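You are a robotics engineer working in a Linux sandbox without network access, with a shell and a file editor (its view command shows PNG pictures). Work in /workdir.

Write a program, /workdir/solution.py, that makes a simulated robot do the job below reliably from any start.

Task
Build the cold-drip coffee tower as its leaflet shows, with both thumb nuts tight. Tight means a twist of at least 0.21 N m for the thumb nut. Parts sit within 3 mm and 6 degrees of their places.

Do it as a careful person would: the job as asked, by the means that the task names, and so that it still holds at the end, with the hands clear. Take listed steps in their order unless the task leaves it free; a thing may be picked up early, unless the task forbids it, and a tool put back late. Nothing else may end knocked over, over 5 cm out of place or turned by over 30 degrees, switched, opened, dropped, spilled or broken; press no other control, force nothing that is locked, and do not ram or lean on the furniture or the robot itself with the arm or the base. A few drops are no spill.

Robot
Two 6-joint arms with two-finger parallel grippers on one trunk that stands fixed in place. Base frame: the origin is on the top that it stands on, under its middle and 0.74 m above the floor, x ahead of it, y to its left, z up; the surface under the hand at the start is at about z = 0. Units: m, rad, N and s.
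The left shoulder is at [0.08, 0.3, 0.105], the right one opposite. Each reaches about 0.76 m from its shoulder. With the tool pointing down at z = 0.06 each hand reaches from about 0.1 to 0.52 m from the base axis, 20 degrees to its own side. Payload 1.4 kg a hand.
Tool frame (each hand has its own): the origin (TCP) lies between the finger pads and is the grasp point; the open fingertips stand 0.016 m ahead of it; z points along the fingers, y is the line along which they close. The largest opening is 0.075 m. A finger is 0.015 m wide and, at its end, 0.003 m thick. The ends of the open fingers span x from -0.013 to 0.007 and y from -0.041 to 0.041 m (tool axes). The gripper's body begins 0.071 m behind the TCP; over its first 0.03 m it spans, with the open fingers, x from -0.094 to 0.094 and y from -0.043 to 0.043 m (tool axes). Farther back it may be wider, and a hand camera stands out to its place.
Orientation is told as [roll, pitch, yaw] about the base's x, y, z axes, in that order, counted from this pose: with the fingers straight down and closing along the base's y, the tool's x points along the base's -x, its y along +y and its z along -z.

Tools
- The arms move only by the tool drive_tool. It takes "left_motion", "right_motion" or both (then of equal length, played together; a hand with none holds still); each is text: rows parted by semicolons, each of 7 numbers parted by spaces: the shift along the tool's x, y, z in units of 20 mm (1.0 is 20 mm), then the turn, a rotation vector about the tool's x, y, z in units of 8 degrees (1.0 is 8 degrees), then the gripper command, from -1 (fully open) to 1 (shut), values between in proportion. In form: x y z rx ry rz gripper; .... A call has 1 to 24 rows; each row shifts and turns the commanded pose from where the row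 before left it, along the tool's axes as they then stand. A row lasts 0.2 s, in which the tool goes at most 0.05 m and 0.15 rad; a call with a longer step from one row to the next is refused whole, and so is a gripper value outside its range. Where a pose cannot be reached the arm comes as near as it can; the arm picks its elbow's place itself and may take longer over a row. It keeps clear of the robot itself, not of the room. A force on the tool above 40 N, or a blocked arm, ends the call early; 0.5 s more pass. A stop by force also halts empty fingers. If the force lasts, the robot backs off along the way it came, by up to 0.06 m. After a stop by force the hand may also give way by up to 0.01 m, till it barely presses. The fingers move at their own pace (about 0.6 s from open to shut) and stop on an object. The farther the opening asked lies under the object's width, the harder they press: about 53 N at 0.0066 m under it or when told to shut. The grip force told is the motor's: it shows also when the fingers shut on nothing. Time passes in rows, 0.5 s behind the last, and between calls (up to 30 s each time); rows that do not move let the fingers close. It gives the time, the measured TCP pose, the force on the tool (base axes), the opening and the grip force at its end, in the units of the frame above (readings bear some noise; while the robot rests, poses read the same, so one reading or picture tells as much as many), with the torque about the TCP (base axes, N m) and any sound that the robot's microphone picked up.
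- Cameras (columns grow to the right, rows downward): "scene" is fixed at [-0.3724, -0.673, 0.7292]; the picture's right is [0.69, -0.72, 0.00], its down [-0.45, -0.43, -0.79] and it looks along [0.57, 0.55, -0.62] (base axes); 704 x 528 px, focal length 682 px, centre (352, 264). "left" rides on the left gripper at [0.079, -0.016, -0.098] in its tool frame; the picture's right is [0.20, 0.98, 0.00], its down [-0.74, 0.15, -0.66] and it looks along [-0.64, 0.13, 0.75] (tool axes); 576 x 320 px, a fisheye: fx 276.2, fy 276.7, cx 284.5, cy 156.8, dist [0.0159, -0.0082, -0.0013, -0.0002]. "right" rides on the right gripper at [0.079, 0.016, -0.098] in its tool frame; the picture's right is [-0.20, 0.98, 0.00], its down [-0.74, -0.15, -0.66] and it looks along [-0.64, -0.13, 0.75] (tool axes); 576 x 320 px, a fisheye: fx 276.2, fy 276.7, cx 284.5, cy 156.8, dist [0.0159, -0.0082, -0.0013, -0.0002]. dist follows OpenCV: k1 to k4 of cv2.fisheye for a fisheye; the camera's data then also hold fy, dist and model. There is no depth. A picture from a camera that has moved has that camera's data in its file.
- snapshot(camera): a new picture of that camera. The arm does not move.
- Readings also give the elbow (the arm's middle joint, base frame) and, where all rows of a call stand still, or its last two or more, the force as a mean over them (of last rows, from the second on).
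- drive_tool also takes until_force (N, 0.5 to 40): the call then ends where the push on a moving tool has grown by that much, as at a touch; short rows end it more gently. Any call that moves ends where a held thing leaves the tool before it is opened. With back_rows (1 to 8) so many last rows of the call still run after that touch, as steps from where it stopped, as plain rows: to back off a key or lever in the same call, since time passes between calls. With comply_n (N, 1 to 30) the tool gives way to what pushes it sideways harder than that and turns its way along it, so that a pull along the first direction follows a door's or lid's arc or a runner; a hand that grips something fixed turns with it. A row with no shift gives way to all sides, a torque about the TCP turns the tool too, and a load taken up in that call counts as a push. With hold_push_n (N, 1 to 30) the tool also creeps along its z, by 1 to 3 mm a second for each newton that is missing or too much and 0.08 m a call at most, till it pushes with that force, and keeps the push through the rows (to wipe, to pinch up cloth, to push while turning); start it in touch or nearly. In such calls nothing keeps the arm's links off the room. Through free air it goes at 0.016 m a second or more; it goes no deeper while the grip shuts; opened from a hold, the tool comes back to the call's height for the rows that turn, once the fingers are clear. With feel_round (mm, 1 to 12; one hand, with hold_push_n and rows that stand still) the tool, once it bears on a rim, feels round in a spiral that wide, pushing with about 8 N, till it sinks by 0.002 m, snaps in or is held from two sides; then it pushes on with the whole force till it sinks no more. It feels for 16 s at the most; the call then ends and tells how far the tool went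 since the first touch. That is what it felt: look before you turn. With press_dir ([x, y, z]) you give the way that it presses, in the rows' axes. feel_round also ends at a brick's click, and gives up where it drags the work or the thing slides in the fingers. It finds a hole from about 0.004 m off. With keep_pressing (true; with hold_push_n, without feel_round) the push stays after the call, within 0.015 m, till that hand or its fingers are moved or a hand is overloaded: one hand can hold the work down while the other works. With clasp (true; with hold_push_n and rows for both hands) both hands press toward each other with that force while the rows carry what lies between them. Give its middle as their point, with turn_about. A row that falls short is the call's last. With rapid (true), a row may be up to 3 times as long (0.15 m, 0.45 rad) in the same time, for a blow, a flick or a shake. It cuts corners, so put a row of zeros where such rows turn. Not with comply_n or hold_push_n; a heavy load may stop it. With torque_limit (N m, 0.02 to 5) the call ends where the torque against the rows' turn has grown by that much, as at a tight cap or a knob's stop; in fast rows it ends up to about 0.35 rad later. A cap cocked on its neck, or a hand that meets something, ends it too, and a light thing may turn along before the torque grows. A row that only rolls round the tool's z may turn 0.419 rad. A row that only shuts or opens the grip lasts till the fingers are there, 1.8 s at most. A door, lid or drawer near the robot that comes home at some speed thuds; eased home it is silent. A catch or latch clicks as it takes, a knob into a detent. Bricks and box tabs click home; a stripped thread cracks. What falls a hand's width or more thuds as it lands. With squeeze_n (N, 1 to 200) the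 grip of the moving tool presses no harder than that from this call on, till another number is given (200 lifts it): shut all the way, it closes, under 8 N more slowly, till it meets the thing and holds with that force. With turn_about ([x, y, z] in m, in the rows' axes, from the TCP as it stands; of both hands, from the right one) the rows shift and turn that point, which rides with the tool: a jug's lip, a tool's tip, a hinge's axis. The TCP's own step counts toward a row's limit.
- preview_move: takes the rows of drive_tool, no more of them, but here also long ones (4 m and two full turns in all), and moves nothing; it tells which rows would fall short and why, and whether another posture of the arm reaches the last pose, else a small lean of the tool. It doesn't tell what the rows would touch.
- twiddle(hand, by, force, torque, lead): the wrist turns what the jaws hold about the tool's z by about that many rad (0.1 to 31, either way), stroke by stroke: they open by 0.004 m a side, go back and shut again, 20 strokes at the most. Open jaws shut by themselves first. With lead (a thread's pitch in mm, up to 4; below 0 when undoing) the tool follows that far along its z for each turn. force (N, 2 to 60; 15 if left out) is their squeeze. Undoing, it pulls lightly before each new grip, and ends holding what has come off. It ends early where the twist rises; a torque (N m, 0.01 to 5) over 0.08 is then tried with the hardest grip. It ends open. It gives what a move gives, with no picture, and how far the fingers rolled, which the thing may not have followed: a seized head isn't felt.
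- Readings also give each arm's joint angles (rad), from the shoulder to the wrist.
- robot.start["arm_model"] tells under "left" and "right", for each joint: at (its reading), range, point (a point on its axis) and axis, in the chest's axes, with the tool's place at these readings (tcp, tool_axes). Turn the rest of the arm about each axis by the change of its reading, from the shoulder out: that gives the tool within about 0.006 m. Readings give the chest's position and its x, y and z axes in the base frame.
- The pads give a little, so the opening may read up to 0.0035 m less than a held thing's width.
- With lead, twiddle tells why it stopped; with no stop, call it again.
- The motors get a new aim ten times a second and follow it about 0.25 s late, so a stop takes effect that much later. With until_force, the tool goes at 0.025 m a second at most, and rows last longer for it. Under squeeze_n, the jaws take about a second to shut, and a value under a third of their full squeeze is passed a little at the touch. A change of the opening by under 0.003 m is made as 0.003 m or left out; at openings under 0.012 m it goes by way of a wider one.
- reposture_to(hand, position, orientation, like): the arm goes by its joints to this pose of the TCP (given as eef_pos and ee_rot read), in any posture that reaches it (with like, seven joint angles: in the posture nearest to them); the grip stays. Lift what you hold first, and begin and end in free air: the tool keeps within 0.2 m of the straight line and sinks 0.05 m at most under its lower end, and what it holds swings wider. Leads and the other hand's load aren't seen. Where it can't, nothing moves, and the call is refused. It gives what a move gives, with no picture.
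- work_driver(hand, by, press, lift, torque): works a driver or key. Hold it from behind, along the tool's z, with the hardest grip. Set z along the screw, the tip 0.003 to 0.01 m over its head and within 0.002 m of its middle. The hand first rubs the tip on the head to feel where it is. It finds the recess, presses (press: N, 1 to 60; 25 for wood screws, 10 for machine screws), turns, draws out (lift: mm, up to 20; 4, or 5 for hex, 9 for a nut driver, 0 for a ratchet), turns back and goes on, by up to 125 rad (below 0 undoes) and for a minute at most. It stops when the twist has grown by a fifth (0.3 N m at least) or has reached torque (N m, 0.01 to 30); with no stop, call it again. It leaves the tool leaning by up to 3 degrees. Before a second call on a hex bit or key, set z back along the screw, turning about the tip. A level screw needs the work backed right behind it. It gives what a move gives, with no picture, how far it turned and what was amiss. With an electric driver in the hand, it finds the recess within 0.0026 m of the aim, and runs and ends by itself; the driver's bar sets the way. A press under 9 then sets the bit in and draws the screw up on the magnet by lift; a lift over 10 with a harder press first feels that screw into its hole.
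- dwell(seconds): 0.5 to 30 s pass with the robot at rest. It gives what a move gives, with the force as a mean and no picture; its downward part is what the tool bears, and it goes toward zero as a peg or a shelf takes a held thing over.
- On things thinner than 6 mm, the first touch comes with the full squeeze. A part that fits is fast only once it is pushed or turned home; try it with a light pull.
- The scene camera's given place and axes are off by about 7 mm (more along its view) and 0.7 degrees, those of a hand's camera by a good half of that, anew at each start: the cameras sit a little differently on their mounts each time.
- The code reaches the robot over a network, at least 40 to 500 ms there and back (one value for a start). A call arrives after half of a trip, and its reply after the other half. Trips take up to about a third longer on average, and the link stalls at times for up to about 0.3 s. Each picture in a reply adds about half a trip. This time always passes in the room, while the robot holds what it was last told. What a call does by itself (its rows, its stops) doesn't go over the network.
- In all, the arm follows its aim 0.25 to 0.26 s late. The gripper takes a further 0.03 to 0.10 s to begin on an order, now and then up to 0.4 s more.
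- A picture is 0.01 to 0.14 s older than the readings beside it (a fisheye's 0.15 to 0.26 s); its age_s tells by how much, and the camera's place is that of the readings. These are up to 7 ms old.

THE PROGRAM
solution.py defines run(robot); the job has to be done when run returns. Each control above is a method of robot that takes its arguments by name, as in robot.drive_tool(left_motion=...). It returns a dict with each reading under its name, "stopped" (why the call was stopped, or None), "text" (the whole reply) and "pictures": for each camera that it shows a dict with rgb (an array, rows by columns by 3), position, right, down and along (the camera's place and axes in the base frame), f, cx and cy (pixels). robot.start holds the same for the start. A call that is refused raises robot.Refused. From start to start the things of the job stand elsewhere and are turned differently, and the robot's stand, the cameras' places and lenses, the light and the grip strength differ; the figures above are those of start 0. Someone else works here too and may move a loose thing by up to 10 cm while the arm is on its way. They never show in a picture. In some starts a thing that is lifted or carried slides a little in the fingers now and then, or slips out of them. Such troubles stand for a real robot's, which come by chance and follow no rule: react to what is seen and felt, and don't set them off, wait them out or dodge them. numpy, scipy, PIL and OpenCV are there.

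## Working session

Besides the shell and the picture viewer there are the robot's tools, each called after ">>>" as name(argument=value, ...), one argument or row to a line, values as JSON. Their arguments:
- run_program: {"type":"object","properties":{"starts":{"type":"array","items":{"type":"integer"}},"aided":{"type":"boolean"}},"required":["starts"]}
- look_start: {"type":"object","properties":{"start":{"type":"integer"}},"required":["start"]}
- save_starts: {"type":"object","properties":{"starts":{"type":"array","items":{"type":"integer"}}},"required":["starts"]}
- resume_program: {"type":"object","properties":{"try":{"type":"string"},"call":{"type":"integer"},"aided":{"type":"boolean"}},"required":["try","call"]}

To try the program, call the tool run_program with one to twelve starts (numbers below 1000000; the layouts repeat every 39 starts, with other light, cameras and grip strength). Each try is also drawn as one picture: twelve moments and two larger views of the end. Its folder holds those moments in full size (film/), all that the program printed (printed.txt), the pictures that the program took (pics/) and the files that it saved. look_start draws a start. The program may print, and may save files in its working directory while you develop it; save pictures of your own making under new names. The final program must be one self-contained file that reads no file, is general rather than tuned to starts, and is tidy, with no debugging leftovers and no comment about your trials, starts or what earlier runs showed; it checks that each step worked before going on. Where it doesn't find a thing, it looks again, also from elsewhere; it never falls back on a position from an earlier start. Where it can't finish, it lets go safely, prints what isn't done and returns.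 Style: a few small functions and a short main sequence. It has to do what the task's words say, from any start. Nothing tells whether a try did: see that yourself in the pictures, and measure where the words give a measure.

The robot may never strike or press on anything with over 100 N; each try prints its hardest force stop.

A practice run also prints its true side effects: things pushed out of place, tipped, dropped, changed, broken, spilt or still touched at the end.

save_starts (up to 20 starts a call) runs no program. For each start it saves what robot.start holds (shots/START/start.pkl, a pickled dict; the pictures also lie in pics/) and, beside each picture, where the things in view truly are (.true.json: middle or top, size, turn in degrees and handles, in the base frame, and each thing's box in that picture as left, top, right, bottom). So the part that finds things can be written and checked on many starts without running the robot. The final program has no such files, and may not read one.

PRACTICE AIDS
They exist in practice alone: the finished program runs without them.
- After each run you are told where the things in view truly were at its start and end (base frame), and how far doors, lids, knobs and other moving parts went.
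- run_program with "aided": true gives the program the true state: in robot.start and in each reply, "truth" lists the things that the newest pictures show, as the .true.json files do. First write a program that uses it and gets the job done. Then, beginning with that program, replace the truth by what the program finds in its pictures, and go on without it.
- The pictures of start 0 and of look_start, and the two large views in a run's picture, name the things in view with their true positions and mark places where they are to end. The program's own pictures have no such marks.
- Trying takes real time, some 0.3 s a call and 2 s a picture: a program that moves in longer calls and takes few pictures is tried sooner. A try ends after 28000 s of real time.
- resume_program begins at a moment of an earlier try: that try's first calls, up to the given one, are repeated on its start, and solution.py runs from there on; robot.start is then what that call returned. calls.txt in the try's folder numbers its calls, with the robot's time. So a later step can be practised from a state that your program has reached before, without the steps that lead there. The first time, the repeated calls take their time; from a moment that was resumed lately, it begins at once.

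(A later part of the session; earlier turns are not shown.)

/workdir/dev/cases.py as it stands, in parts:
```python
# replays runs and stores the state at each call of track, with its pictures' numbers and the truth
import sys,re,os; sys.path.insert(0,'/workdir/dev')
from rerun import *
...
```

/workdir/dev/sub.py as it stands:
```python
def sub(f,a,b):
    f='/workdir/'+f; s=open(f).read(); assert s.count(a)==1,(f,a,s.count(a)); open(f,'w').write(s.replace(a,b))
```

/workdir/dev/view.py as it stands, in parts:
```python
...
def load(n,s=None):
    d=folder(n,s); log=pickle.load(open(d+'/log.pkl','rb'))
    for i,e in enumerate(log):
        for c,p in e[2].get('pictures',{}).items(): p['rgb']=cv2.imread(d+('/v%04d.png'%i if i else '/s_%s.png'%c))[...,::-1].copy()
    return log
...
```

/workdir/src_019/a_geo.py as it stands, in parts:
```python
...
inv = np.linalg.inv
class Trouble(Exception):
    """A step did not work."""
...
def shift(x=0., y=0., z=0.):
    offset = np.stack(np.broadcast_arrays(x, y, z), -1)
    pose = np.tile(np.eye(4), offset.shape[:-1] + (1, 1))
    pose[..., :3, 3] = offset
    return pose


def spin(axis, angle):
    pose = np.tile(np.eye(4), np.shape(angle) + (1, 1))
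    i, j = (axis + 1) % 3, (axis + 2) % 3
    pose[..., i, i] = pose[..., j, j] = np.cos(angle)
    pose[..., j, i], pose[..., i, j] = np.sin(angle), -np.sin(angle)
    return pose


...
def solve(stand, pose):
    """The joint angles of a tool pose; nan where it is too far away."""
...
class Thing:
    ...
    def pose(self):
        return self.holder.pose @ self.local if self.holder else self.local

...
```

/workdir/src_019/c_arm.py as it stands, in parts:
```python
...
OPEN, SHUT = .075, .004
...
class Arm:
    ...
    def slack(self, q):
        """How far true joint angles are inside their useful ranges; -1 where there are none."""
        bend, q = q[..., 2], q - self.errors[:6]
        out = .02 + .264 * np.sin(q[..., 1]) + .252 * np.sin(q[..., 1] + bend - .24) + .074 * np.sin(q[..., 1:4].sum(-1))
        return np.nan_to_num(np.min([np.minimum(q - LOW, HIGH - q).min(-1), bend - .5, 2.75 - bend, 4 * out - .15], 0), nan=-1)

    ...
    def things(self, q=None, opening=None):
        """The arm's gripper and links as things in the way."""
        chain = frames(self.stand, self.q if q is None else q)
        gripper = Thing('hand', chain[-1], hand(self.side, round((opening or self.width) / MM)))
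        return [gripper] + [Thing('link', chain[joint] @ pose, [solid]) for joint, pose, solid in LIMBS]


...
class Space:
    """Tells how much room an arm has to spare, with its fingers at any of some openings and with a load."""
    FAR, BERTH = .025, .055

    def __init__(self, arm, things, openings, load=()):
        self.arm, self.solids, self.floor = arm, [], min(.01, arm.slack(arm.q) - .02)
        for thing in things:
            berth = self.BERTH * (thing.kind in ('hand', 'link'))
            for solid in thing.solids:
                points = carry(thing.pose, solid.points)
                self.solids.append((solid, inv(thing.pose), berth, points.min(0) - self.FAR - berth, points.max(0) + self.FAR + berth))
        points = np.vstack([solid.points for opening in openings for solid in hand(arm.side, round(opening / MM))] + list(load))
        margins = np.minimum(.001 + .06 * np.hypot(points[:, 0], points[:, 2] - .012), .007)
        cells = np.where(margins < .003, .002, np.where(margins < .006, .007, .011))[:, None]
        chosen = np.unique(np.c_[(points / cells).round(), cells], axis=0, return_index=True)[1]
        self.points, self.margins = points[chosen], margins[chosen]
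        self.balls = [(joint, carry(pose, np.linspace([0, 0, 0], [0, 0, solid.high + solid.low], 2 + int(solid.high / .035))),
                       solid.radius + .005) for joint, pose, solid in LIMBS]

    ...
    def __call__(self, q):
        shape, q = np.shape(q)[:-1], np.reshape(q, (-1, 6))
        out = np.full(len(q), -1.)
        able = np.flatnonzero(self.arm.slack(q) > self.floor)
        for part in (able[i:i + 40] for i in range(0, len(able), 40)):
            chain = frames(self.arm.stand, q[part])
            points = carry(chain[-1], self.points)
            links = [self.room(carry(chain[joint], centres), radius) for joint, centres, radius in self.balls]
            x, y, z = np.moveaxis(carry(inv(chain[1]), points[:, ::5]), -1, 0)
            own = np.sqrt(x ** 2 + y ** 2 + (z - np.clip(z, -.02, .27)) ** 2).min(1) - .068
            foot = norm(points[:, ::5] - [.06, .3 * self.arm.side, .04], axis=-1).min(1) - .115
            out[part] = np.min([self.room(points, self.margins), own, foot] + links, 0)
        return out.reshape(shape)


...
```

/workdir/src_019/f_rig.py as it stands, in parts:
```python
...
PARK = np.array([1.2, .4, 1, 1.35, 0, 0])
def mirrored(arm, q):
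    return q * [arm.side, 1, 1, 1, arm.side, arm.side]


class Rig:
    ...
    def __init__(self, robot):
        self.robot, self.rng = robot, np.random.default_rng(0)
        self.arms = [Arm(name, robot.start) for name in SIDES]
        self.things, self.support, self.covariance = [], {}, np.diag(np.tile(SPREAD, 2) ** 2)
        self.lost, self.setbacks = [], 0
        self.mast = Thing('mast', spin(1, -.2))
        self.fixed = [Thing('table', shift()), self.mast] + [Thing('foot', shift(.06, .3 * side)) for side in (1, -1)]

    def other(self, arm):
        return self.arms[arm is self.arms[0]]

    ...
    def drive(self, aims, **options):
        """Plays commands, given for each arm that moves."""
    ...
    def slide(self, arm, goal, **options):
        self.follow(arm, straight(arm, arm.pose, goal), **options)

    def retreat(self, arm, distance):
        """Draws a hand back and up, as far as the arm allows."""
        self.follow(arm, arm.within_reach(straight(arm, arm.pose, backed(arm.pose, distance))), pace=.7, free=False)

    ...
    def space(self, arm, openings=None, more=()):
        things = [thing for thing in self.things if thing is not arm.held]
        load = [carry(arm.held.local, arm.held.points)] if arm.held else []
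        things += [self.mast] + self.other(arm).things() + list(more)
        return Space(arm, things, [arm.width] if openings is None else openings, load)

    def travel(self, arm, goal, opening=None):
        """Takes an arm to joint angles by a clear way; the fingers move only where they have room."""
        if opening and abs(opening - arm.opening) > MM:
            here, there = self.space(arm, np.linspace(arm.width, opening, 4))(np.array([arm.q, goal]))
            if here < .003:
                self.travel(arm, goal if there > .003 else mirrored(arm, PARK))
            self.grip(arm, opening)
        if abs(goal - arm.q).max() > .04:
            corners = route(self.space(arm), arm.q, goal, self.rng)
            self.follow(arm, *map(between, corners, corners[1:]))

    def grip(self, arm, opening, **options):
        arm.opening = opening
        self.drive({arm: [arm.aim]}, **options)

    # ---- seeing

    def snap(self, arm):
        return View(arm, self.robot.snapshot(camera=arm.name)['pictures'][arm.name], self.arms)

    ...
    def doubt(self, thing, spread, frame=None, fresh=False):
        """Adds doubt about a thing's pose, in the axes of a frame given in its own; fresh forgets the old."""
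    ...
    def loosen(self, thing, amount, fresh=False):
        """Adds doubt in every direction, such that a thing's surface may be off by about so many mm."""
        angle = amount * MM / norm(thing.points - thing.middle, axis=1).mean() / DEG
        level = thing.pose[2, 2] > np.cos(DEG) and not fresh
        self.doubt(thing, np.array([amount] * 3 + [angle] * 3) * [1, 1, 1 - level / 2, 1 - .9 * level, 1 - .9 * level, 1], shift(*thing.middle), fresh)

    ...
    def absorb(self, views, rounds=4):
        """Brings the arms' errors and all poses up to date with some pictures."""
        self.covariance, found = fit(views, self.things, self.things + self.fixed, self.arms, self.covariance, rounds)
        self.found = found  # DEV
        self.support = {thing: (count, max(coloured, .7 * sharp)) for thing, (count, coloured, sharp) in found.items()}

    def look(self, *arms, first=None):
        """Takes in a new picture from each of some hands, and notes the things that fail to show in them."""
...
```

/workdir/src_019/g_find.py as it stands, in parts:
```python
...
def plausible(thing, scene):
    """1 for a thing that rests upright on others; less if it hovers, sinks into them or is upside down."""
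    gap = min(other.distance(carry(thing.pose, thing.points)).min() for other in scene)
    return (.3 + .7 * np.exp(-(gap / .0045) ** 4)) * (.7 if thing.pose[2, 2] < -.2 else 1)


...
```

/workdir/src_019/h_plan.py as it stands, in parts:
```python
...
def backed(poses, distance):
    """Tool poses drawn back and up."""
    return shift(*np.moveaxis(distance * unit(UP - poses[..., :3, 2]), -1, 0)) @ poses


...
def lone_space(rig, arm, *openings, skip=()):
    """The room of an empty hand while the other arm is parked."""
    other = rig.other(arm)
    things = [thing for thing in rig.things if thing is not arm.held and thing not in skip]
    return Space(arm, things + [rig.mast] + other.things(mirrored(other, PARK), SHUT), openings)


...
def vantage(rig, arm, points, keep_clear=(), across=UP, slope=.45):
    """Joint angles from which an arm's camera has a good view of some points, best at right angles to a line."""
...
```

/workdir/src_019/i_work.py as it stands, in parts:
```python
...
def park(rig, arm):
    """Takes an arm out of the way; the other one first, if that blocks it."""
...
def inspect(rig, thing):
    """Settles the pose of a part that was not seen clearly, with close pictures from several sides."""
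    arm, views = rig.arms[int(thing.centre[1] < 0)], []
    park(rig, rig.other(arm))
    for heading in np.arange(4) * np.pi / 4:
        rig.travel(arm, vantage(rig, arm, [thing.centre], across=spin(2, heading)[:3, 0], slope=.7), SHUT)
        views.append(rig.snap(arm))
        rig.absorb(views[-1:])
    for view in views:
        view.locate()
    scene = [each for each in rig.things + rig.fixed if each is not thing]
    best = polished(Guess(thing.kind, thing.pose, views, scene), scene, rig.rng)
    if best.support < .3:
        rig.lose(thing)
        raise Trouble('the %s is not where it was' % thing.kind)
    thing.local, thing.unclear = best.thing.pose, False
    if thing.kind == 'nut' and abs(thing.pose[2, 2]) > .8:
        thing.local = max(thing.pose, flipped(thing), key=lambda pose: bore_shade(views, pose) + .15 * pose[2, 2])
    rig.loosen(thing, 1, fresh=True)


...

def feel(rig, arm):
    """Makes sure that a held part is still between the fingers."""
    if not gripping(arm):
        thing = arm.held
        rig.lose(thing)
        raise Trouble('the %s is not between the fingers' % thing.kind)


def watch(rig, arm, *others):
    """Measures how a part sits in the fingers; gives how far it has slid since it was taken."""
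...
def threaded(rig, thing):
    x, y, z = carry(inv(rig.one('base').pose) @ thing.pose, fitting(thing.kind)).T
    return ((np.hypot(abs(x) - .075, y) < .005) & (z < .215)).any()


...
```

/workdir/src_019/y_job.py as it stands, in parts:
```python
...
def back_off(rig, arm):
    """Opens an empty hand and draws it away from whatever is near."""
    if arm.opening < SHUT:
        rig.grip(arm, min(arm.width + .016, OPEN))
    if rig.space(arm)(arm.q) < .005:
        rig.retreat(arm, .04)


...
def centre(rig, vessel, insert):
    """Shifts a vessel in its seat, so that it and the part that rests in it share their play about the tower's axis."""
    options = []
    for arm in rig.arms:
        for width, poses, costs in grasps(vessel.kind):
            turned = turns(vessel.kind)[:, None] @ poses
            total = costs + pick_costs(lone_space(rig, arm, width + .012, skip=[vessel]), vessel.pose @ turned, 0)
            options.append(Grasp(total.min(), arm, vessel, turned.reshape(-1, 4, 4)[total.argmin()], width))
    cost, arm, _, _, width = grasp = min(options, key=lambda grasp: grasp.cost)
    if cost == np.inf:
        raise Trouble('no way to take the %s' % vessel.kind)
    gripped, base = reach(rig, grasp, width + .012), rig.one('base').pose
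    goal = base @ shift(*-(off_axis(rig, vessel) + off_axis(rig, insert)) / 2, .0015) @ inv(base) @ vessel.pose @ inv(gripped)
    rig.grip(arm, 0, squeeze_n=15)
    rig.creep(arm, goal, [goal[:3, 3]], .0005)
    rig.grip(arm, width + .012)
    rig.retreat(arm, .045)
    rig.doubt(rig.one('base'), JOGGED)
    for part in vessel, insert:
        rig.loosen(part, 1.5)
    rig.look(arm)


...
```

```bash
cd /workdir; export OMP_NUM_THREADS=1 OPENBLAS_NUM_THREADS=1; cat > /tmp/e5.py <<'EOF'
import sys; sys.path.insert(0,'/workdir/dev')
from sub import sub
# grip rows that end early
sub('src/f_rig.py','''        arm.opening = opening
        self.drive({arm: [arm.aim]}, **options)
''','''        arm.opening = opening
        try:
            self.drive({arm: [arm.aim]}, **options)
        except Stopped:
            self.drive({arm: [arm.aim]}, **options)
''')
sub('src/f_rig.py','''            self.grip(arm, opening)
        if abs''','''            wide = arm.opening
            self.grip(arm, opening)
            if arm.width > opening + .005:
                self.grip(arm, wide)
                self.retreat(arm, .04)
                raise Trouble('something is between the fingers')
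        if abs''')
sub('src/y_job.py','''    if rig.space(arm)(arm.q) < .005:
        rig.retreat(arm, .04)''','''    here, there = rig.space(arm)(solve(arm.stand, np.array([arm.pose, backed(arm.pose, .04)])))
    if here < .005 or there > .005 and arm.opening > SHUT:
        rig.retreat(arm, .04)''')
sub('src/y_job.py','''        rig.loosen(part, 1.5)
    rig.look(arm)''','''        rig.doubt(part, (1.5, 1.5, .1, .1, .1, .1))
    rig.look(arm)''')
sub('src/i_work.py','''    park(rig, rig.other(arm))
    for heading in np.arange(4) * np.pi / 4:
        rig.travel(arm, vantage(rig, arm, [thing.centre], across=spin(2, heading)[:3, 0], slope=.7), SHUT)
        views.append(rig.snap(arm))
        rig.absorb(views[-1:])
''','''    for heading in np.arange(4) * np.pi / 4:
        with suppress(Trouble):
            park(rig, rig.other(arm))
            rig.travel(arm, vantage(rig, arm, [thing.centre], across=spin(2, heading)[:3, 0], slope=.7), SHUT)
            views.append(rig.snap(arm))
            rig.absorb(views[-1:])
''')
sub('src/g_find.py','''    """1 for a thing that rests upright on others; less if it hovers, sinks into them or is upside down."""''','''    """1 for a thing that rests upright on others; less if it hovers, sinks into them or is upside down, and 0 inside them."""''')
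sub('src/g_find.py','''(.7 if thing.pose[2, 2] < -.2 else 1)''','''(.7 if thing.pose[2, 2] < -.2 else 1) * (gap > -.015)''')
sub('src/i_work.py','''    feel(rig, arm)
    if not threaded(rig, thing):
        rig.slide(arm, shift(z=.035) @ arm.pose, pace=.6, free=False)
    if watch(rig, arm) > .009 or rig.support[thing][1] < .3:
        rig.slide(arm, thing.rested @ inv(thing.local), pace=.5, free=False)
        release''','''    feel(rig, arm)
    if not threaded(rig, thing):
        rig.slide(arm, shift(z=.035) @ arm.pose, pace=.6, free=False)
    if watch(rig, arm) > .009 or rig.support[thing][1] < .3:
        with suppress(Stopped):
            rig.slide(arm, thing.rested @ inv(gripped), pace=.5, free=False, until_force=12)
        release''')
# slimmer margins where there is no other way
sub('src/c_arm.py','''    """Tells how much room an arm has to spare, with its fingers at any of some openings and with a load."""''','''    """Tells how much room an arm has to spare, with its fingers at any of some openings and with a load.

    The margins that it keeps shrink with the caution, from 1 down to 0.
    """''')
sub('src/c_arm.py','''openings, load=()):
        self.arm, self.solids, self.floor = arm, [], min(.01, arm.slack(arm.q) - .02)''','''openings, load=(), caution=1.):
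        self.arm, self.solids, self.floor, self.caution = arm, [], min(.01, arm.slack(arm.q) - .02), caution''')
sub('src/c_arm.py','''points[chosen], margins[chosen]''','''points[chosen], margins[chosen] * (.3 + .7 * caution)''')
sub('src/c_arm.py','''solid.radius + .005) for''','''solid.radius + .005 * caution) for''')
sub('src/c_arm.py','''.min(1) - .068
''','''.min(1) - .062 - .006 * self.caution
''')
sub('src/c_arm.py','''.min(1) - .115
''','''.min(1) - .105 - .01 * self.caution
''')
sub('src/h_plan.py','''other.things(mirrored(other, PARK), SHUT), openings)''','''other.things(mirrored(other, PARK), SHUT), openings, caution=rig.caution)''')
sub('src/f_rig.py','''self.lost, self.setbacks = [], 0''','''self.lost, self.setbacks, self.caution = [], 0, 1.''')
EOF
python /tmp/e5.py; cat /tmp/c18.txt /tmp/c19.txt; sed -n '/^def detour/,/^def vantage/p' src/h_plan.py
```

```text
def detour(rig, things, seat):
    """For a part that cannot go straight to its seat: a grasp, and a place to set it down and take it anew.

    A part that is upside down is turned over as far as a hand can lean.
    """
    thing = things[rig.rng.integers(len(things))]
    lean, halfway = np.arccos(np.clip(thing.pose[2, 2], -1, 1)), (thing.centre + seat.centre) / 2
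    for limit in 12, 12, 30, 30, np.inf:
        onward = best_grasps(rig, free_seats(rig, thing, [spin(1, lean - 80 * DEG)] if lean > 2.2 else attitudes(thing.kind)), seat, [thing])
        onward.sort(key=lambda grasp: 2 * min(grasp.cost, 30) + norm(grasp.thing.centre - halfway) / .1)
        for stopover in [grasp.thing for grasp in onward if grasp.cost <= limit]:
            grasp = best_grasps(rig, [thing], stopover)[0]
            if grasp.cost < np.inf:
                return grasp, stopover
    rig.lose(thing)
    raise Trouble('no way to take the %s' % seat.kind)


def vantage(rig, arm, points, keep_clear=(), across=UP, slope=.45):
```

```bash
cd /workdir; ls; cat /tmp/c18.txt /tmp/c19.txt 2>/dev/null | tail -30; ps aux | grep -c cases.py; ls cases | wc -l; wc -l src/*.py
```

```text
cases
dev
found
mk.sh
pics
runs
shots
solution.py
src
src_017
src_018
src_019
start0
18:40 done
19:78 done
3
157
   259 src/a_geo.py
    52 src/b_shapes.py
   225 src/c_arm.py
   170 src/d_see.py
   119 src/e_fit.py
   213 src/f_rig.py
   225 src/g_find.py
   196 src/h_plan.py
   267 src/i_work.py
   102 src/j_nuts.py
   138 src/y_job.py
    16 src/z_run.py
  1982 total
```

```bash
cd /workdir; cat src/a_geo.py src/b_shapes.py
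```

```text
"""Builds the cold-drip coffee tower of the leaflet with two arms and their hand cameras.

A survey calibrates the arms and finds the parts. A Kalman filter then keeps the arms' errors and
every pose up to date from the outlines seen in each picture, and each step is planned against
those poses, carried out and checked by eye. Poses are 4 x 4 matrices; units are m, rad and N.
"""
from collections import namedtuple
from contextlib import suppress
from functools import cached_property, lru_cache
from itertools import islice

import cv2
import numpy as np
from scipy import ndimage, sparse
from scipy.linalg import block_diag
from scipy.optimize import nnls
from scipy.spatial import ConvexHull
from scipy.spatial.transform import Rotation

MM = 1e-3
DEG = np.pi / 180
norm = np.linalg.norm
inv = np.linalg.inv


class Trouble(Exception):
    """A step did not work."""


class Stopped(Trouble):
    """A move ended early."""


# ---------------------------------------------------------------- poses and kinematics

def shift(x=0., y=0., z=0.):
    offset = np.stack(np.broadcast_arrays(x, y, z), -1)
    pose = np.tile(np.eye(4), offset.shape[:-1] + (1, 1))
    pose[..., :3, 3] = offset
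    return pose


def spin(axis, angle):
    pose = np.tile(np.eye(4), np.shape(angle) + (1, 1))
    i, j = (axis + 1) % 3, (axis + 2) % 3
    pose[..., i, i] = pose[..., j, j] = np.cos(angle)
    pose[..., j, i], pose[..., i, j] = np.sin(angle), -np.sin(angle)
    return pose


def nudge(step):
    """The pose of a shift and a rotation vector."""
    pose = shift(*step.T[:3])
    pose[..., :3, :3] = Rotation.from_rotvec(step[..., 3:]).as_matrix()
    return pose


def step_of(pose):
    return np.concatenate([pose[..., :3, 3], Rotation.from_matrix(pose[..., :3, :3]).as_rotvec()], -1)


def carry(pose, points):
    return points @ np.swapaxes(pose[..., :3, :3], -1, -2) + pose[..., None, :3, 3]


def unit(vectors):
    return vectors / (norm(vectors, axis=-1, keepdims=True) + 1e-12)


def adjoint(pose):
    """Maps a small step in the pose's own axes to the same motion in the outer frame."""
    turn = pose[:3, :3]
    return np.block([[turn, np.cross(pose[:3, 3], turn.T).T], [np.zeros((3, 3)), turn]])


DOWN = np.diag([-1., 1, -1, 1])
SIDES = {'left': 1, 'right': -1}
LINKS = [(shift(), 2), (shift(.02), 1), (shift(z=.264), 1), (shift(-.06, 0, .245), 1),
         (shift(z=.074), 0), (shift(), 2)]
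TCP = shift(.044, 0, .1663)
LOW = np.array([-2.5, -1.536, .035, -1.536, -1.536, -2.059])
HIGH = np.array([2.5, 2.059, 3.054, 1.536, 1.536, 2.059])


def pointing(heading, tilt):
    """The tool's axes with the fingers leaning from straight down by tilt, toward heading."""
    return spin(2, heading) @ spin(1, -np.asarray(tilt)) @ DOWN


def frames(stand, q):
    """The frames of the six joints and, last, the tool, for an arm on this stand."""
    chain = [stand]
    for (link, axis), angle in zip(LINKS, np.moveaxis(q, -1, 0)):
        chain.append(chain[-1] @ link @ spin(axis, angle))
    return chain[1:] + [chain[-1] @ TCP]


def solve(stand, pose):
    """The joint angles of a tool pose; nan where it is too far away."""
    pose = inv(stand) @ pose
    x, y, z = np.moveaxis((pose @ inv(TCP))[..., :3, 3], -1, 0)
    swing = np.arctan2(y, x)
    wrist = spin(2, -swing) @ pose
    pitch = np.arctan2(wrist[..., 0, 2], wrist[..., 2, 2]) % (2 * np.pi)
    out, up = np.hypot(x, y) - .02 - .074 * np.sin(pitch), z - .074 * np.cos(pitch)
    upper, fore = .264, np.hypot(.06, .245)
    cosine = (out ** 2 + up ** 2 - upper ** 2 - fore ** 2) / (2 * upper * fore)
    bend = np.arccos(np.where(abs(cosine) < 1, cosine, np.nan))
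    shoulder = np.arctan2(out, up) - np.arctan2(fore * np.sin(bend), upper + fore * cosine)
    elbow = bend + np.arctan2(.06, .245)
    return np.stack([swing, shoulder, elbow, pitch - shoulder - elbow,
                     -np.arcsin(np.clip(wrist[..., 1, 2], -1, 1)),
                     np.arctan2(wrist[..., 1, 0], wrist[..., 1, 1])], -1)


def twists(stand, q):
    """The motion in the base frame for a unit turn of each joint, as columns."""
    return np.stack([adjoint(frame)[:, 3 + axis] for frame, (_, axis) in zip(frames(stand, q), LINKS)], 1)


# ---------------------------------------------------------------- shapes

def span(a, b, c):
    """Where a t^2 + 2 b t + c is negative."""
    root = np.sqrt(np.where(b * b > a * c, b * b - a * c, np.nan))
    return (-b - root) / a, (-b + root) / a


class Solid:
    """A simple body with a colour and points all over its surface."""

    @cached_property
    def ball(self):
        centre = (self.points.min(0) + self.points.max(0)) / 2
        return centre, 1.03 * norm(self.points - centre, axis=1).max()


class Round(Solid):
    """A cylinder along z with an optional bore, given in mm."""

    def __init__(self, colour, radius, low, high, bore=0., x=0.):
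        self.colour = colour
        self.radius, self.low, self.high, self.bore, self.x = np.array([radius, low, high, bore, x]) * MM
        levels = np.linspace(self.low, self.high, 2 + int((high - low) / 8))
        self.points = np.vstack([self.circle(self.radius, z, 8 * MM)[0] for z in levels])

    def circle(self, radius, z, gap):
        angle = np.linspace(0, 2 * np.pi, 4 * max(2, int(1.6 * radius / gap)), endpoint=False)
        cos, sin = np.cos(angle), np.sin(angle)
        return np.array([self.x + radius * cos, radius * sin, z + 0 * cos]).T, np.array([-sin, cos, 0 * cos]).T

    def distance(self, points):
        out = np.hypot(points[:, 0] - self.x, points[:, 1])
        side = np.maximum(out - self.radius, self.bore - out if self.bore else -1)
        end = np.maximum(self.low - points[:, 2], points[:, 2] - self.high)
        return np.where((side > 0) & (end > 0), np.hypot(side, end), np.maximum(side, end))

    def hit(self, eye, rays):
        flat = eye[:2] - [self.x, 0]
        a, b, c = (rays[:, :2] ** 2).sum(1) + 1e-12, rays[:, :2] @ flat, flat @ flat
        ends = (np.array([[self.low], [self.high]]) - eye[2]) / (rays[:, 2] + 1e-12)
        near, far = span(a, b, c - self.radius ** 2)
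        near, far = np.maximum(near, ends.min(0)), np.minimum(far, ends.max(0))
        if self.bore:
            enter, leave = span(a, b, c - self.bore ** 2)
            near = np.where((enter < near) & (near < leave), leave, near)
        return np.where((near < far) & (near > 0), near, np.inf)

    def edges(self, eye, gap):
        """Points and directions of the rims and sides that the eye sees; a brass top mirrors the room at a low angle."""
        mirrors = self.colour == 'brass' and self.radius > 5 * MM and 0 < unit(eye - [self.x, 0, self.high])[2] < .35
        lines = [self.circle(r, z, gap) for r in (self.radius, self.bore) if r for z in (self.low, self.high)[:2 - mirrors]]
        bearing = np.arctan2(eye[1], eye[0] - self.x)
        half = np.arccos(min(1, self.radius / np.hypot(eye[0] - self.x, eye[1])))
        sides = [[(self.x + self.radius * np.cos(angle), self.radius * np.sin(angle), z) for z in (self.low, self.high)]
                 for angle in (bearing - half, bearing + half)]
        return lines + [segments(np.array(sides), gap)]


def segments(ends, gap):
    """Points along some straight lines, and the lines' directions there."""
    ways = ends[:, 1] - ends[:, 0]
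    counts = 1 + (norm(ways, axis=1) / gap).astype(int)
    line = np.repeat(np.arange(len(ends)), counts)
    parts = (np.cumsum(counts)[line] - np.arange(len(line)) - .5) / counts[line]
    return ends[line, 0] + parts[:, None] * ways[line], unit(ways)[line]


class Hull(Solid):
    """The convex hull of corners given in mm."""

    def __init__(self, colour, corners):
        self.colour = colour
        hull = ConvexHull(np.array(corners) * MM)
        self.planes = np.unique(hull.equations.round(7), axis=0)
        self.lines = np.array([hull.points[np.intersect1d(hull.simplices[i], hull.simplices[j])]
                               for i, others in enumerate(hull.neighbors) for j in others
                               if i < j and hull.equations[i, :3] @ hull.equations[j, :3] < .999])
        grid = np.mgrid[tuple(slice(a, b, 8 * MM) for a, b in zip(hull.min_bound, hull.max_bound + 8 * MM))]
        grid = grid.reshape(3, -1).T
        heights = grid @ self.planes[:, :3].T + self.planes[:, 3]
        faces = grid - heights.max(1)[:, None] * self.planes[heights.argmax(1), :3]
        faces = faces[(abs(heights.max(1)) < 4.1 * MM) & (self.distance(faces) < 1e-6)]
        self.points = np.vstack([hull.points, faces, segments(self.lines, 8 * MM)[0]])

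    def distance(self, points):
        return (self.planes[:, :3] @ points.T + self.planes[:, 3:]).max(0)

    def hit(self, eye, rays):
        slope = self.planes[:, :3] @ rays.T + 1e-12
        reach = -(self.planes[:, :3] @ eye + self.planes[:, 3])[:, None] / slope
        near, far = np.where(slope < 0, reach, -np.inf).max(0), np.where(slope > 0, reach, np.inf).min(0)
        return np.where((near < far) & (near > 0), near, np.inf)

    def edges(self, eye, gap):
        return [segments(self.lines, gap)]


def box(colour, xs, ys, zs, bevels=((0, 0, 0),)):
    """A box whose corners are drawn in by each of the bevels."""
    return Hull(colour, [(xs[i] + dx * (1 - 2 * i), ys[j] + dy * (1 - 2 * j), zs[k] + dz * (1 - 2 * k))
                         for i, j, k in np.ndindex(2, 2, 2) for dx, dy, dz in bevels])


class Thing:
    """Solids that move as one. The pose is in the base frame, or in the tool's while an arm holds it."""

    def __init__(self, kind, pose, solids=None):
        self.kind, self.local, self.holder = kind, pose, None
        self.rested, self.missed, self.unclear = None, 0, False
        self.solids = solids or SHAPES[kind]
        self.points = np.vstack([solid.points for solid in self.solids])
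        self.middle = (self.points.min(0) + self.points.max(0)) / 2
        self.radius = 1.03 * norm(self.points - self.middle, axis=1).max()

    @property
    def pose(self):
        return self.holder.pose @ self.local if self.holder else self.local

    @property
    def centre(self):
        return carry(self.pose, self.middle[None])[0]

    def distance(self, points):
        inside = carry(inv(self.pose), points)
        return np.min([solid.distance(inside) for solid in self.solids], 0)

    def meet(self, eye, rays):
        """How far rays in the thing's own frame go till they meet it, and the colour there."""
        reach, colour = np.full(len(rays), np.inf), np.full(len(rays), -1)
        for solid in self.solids:
            centre, radius = solid.ball
            clear = (centre - eye) @ (centre - eye) - radius ** 2
            near = np.flatnonzero(rays @ (centre - eye) > (clear ** .5 if clear > 0 else -np.inf))
            if len(near):
                met = solid.hit(eye, rays[near])
                first = met < reach[near]
                reach[near[first]], colour[near[first]] = met[first], COLOURS.index(solid.colour)
        return reach, colour


# Each thing has its origin under its middle, and z along its axis.
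SHAPES = {
    'table': [box('table', (-200, 640), (-700, 700), (-30, 0))],
    'board': [box('blue', (-164, 164), (-429.3, 429.3), (9.9, 10)), box('table', (-165, 165), (-430, 430), (0, 9.9))]
             + [box('vague', (42, 112), ys, (10, 32)) for ys in ((-229, -216), (-172, -159))]
             + [box('vague', xs, (-216, -172), (10, 32)) for xs in ((42, 55), (99, 112))]
             + [box('vague', (x - 3, x + 3), (y - 3, y + 3), (10, 22)) for x in (-100, -35) for y in (-170, -230)],
    'base': [box('vague', (-99, 99), (-54.2, 54.2), (0, 7)),
             box('wood', (-100, 100), (-55, 55), (6, 25), 1.5 * (1 - np.eye(3))), Round('vague', 36.5, 24, 28, 30)]
            + [Round('brass', *part, x=x) for x in (-75, 75) for part in ((4, 25, 216.5), (3, 216.5, 219))],
    'carafe': [Round('glass', 29, 0, 66, 27), Round('glass', 27.5, 0, 3), Round('orange', 29.6, 45.5, 59.5, 28.9)],
    'tube': [Round('dark', 9, 0, 80, 4.5)],
    'shelf': [Round('wood', 36, 0, 10, 21.5)] + [box('wood', xs, (-14, 14), (0, 10), 3.5 * np.eye(3)[:2]) for xs in ((-90, -28), (28, 90))],
    'grounds': [Round('glass', 20, 0, 16), Round('glass', 26, 16, 54, 24)],
    'strainer': [Round('steel', 21.5, 0, 3), Round('steel', 21.7, 3, 45.5, 19.5)],
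    'flask': [Round('brass', 2.5, 0, 4), Round('brass', 7, 4, 10.5), Round('glass', 20, 10.5, 20.5), Round('glass', 29, 20.5, 78.5, 27)],
    'lid': [Round('wood', 25, 0, 7), Round('wood', 29, 7, 14), Round('brass', 9, 14, 28), Round('brass', 7, 28, 30)],
    'nut': [Round('brass', 8, 0, 4, 4), Round('brass', 13.8, 4, 14, 4)],
    'leaflet': [Hull('paper', [(x, y, z) for x, z in ((-97, 0), (-97, 12), (25, 265), (50, 265), (97, 0)) for y in (-210, 210)])],
    'foot': [box('vague', (-42, 42), (-104, 104), (0, 22)), Round('vague', 48, 22, 140)],
    'mast': [Round('vague', 52, 0, 110), Round('vague', 35, 110, 900)],
}


def finger(side, opening):
    """The tip and the root of a finger, from cuts across it: z, least x and thickness."""
    cuts = [(16, -9, 3), (-22, -40, 13), (-60, -94, 27)]
    return [Hull('dark', [(x, side * (opening / 2 + y), z) for z, back, thick in pair
                          for x in (7, back) for y in (0, thick)]) for pair in zip(cuts, cuts[1:])]


@lru_cache(None)
def hand(side, opening):
    """The solids of a gripper in its tool frame, for an opening in mm."""
    eye = -18 * side
    stalk = [(x, y + dy, z + dz) for x, y, z in ((-15, 0, -125), (88, eye, -113)) for dy in (-6, 6) for dz in (-6, 6)]
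    return finger(1, opening) + finger(-1, opening) + [
        box('dark', (-96, 9), (-43, 43), (-88, -60)), box('dark', (-97, -17), (-28, 28), (-112, -88)),
        Round('dark', 31, -200, -88, x=-44), Hull('dark', stalk),
        box('dark', (76, 102), (eye - 13, eye + 13), (-124, -98))]


def limb(joint, start, end, radius):
    """A link as a rod between two points (x, z) of a joint's frame, in mm."""
    dx, dz = np.subtract(end, start)
    return joint, shift(start[0] * MM, 0, start[1] * MM) @ spin(1, np.arctan2(dx, dz)), Round('dark', radius, -25, np.hypot(dx, dz) + 25)


LIMBS = [limb(1, (0, 0), (0, 264), 45), limb(2, (0, 0), (-60, 50), 45), limb(2, (-60, 50), (-60, 245), 40),
         limb(3, (0, 0), (-50, 70), 40), limb(3, (-65, 74), (0, 74), 35)]
```

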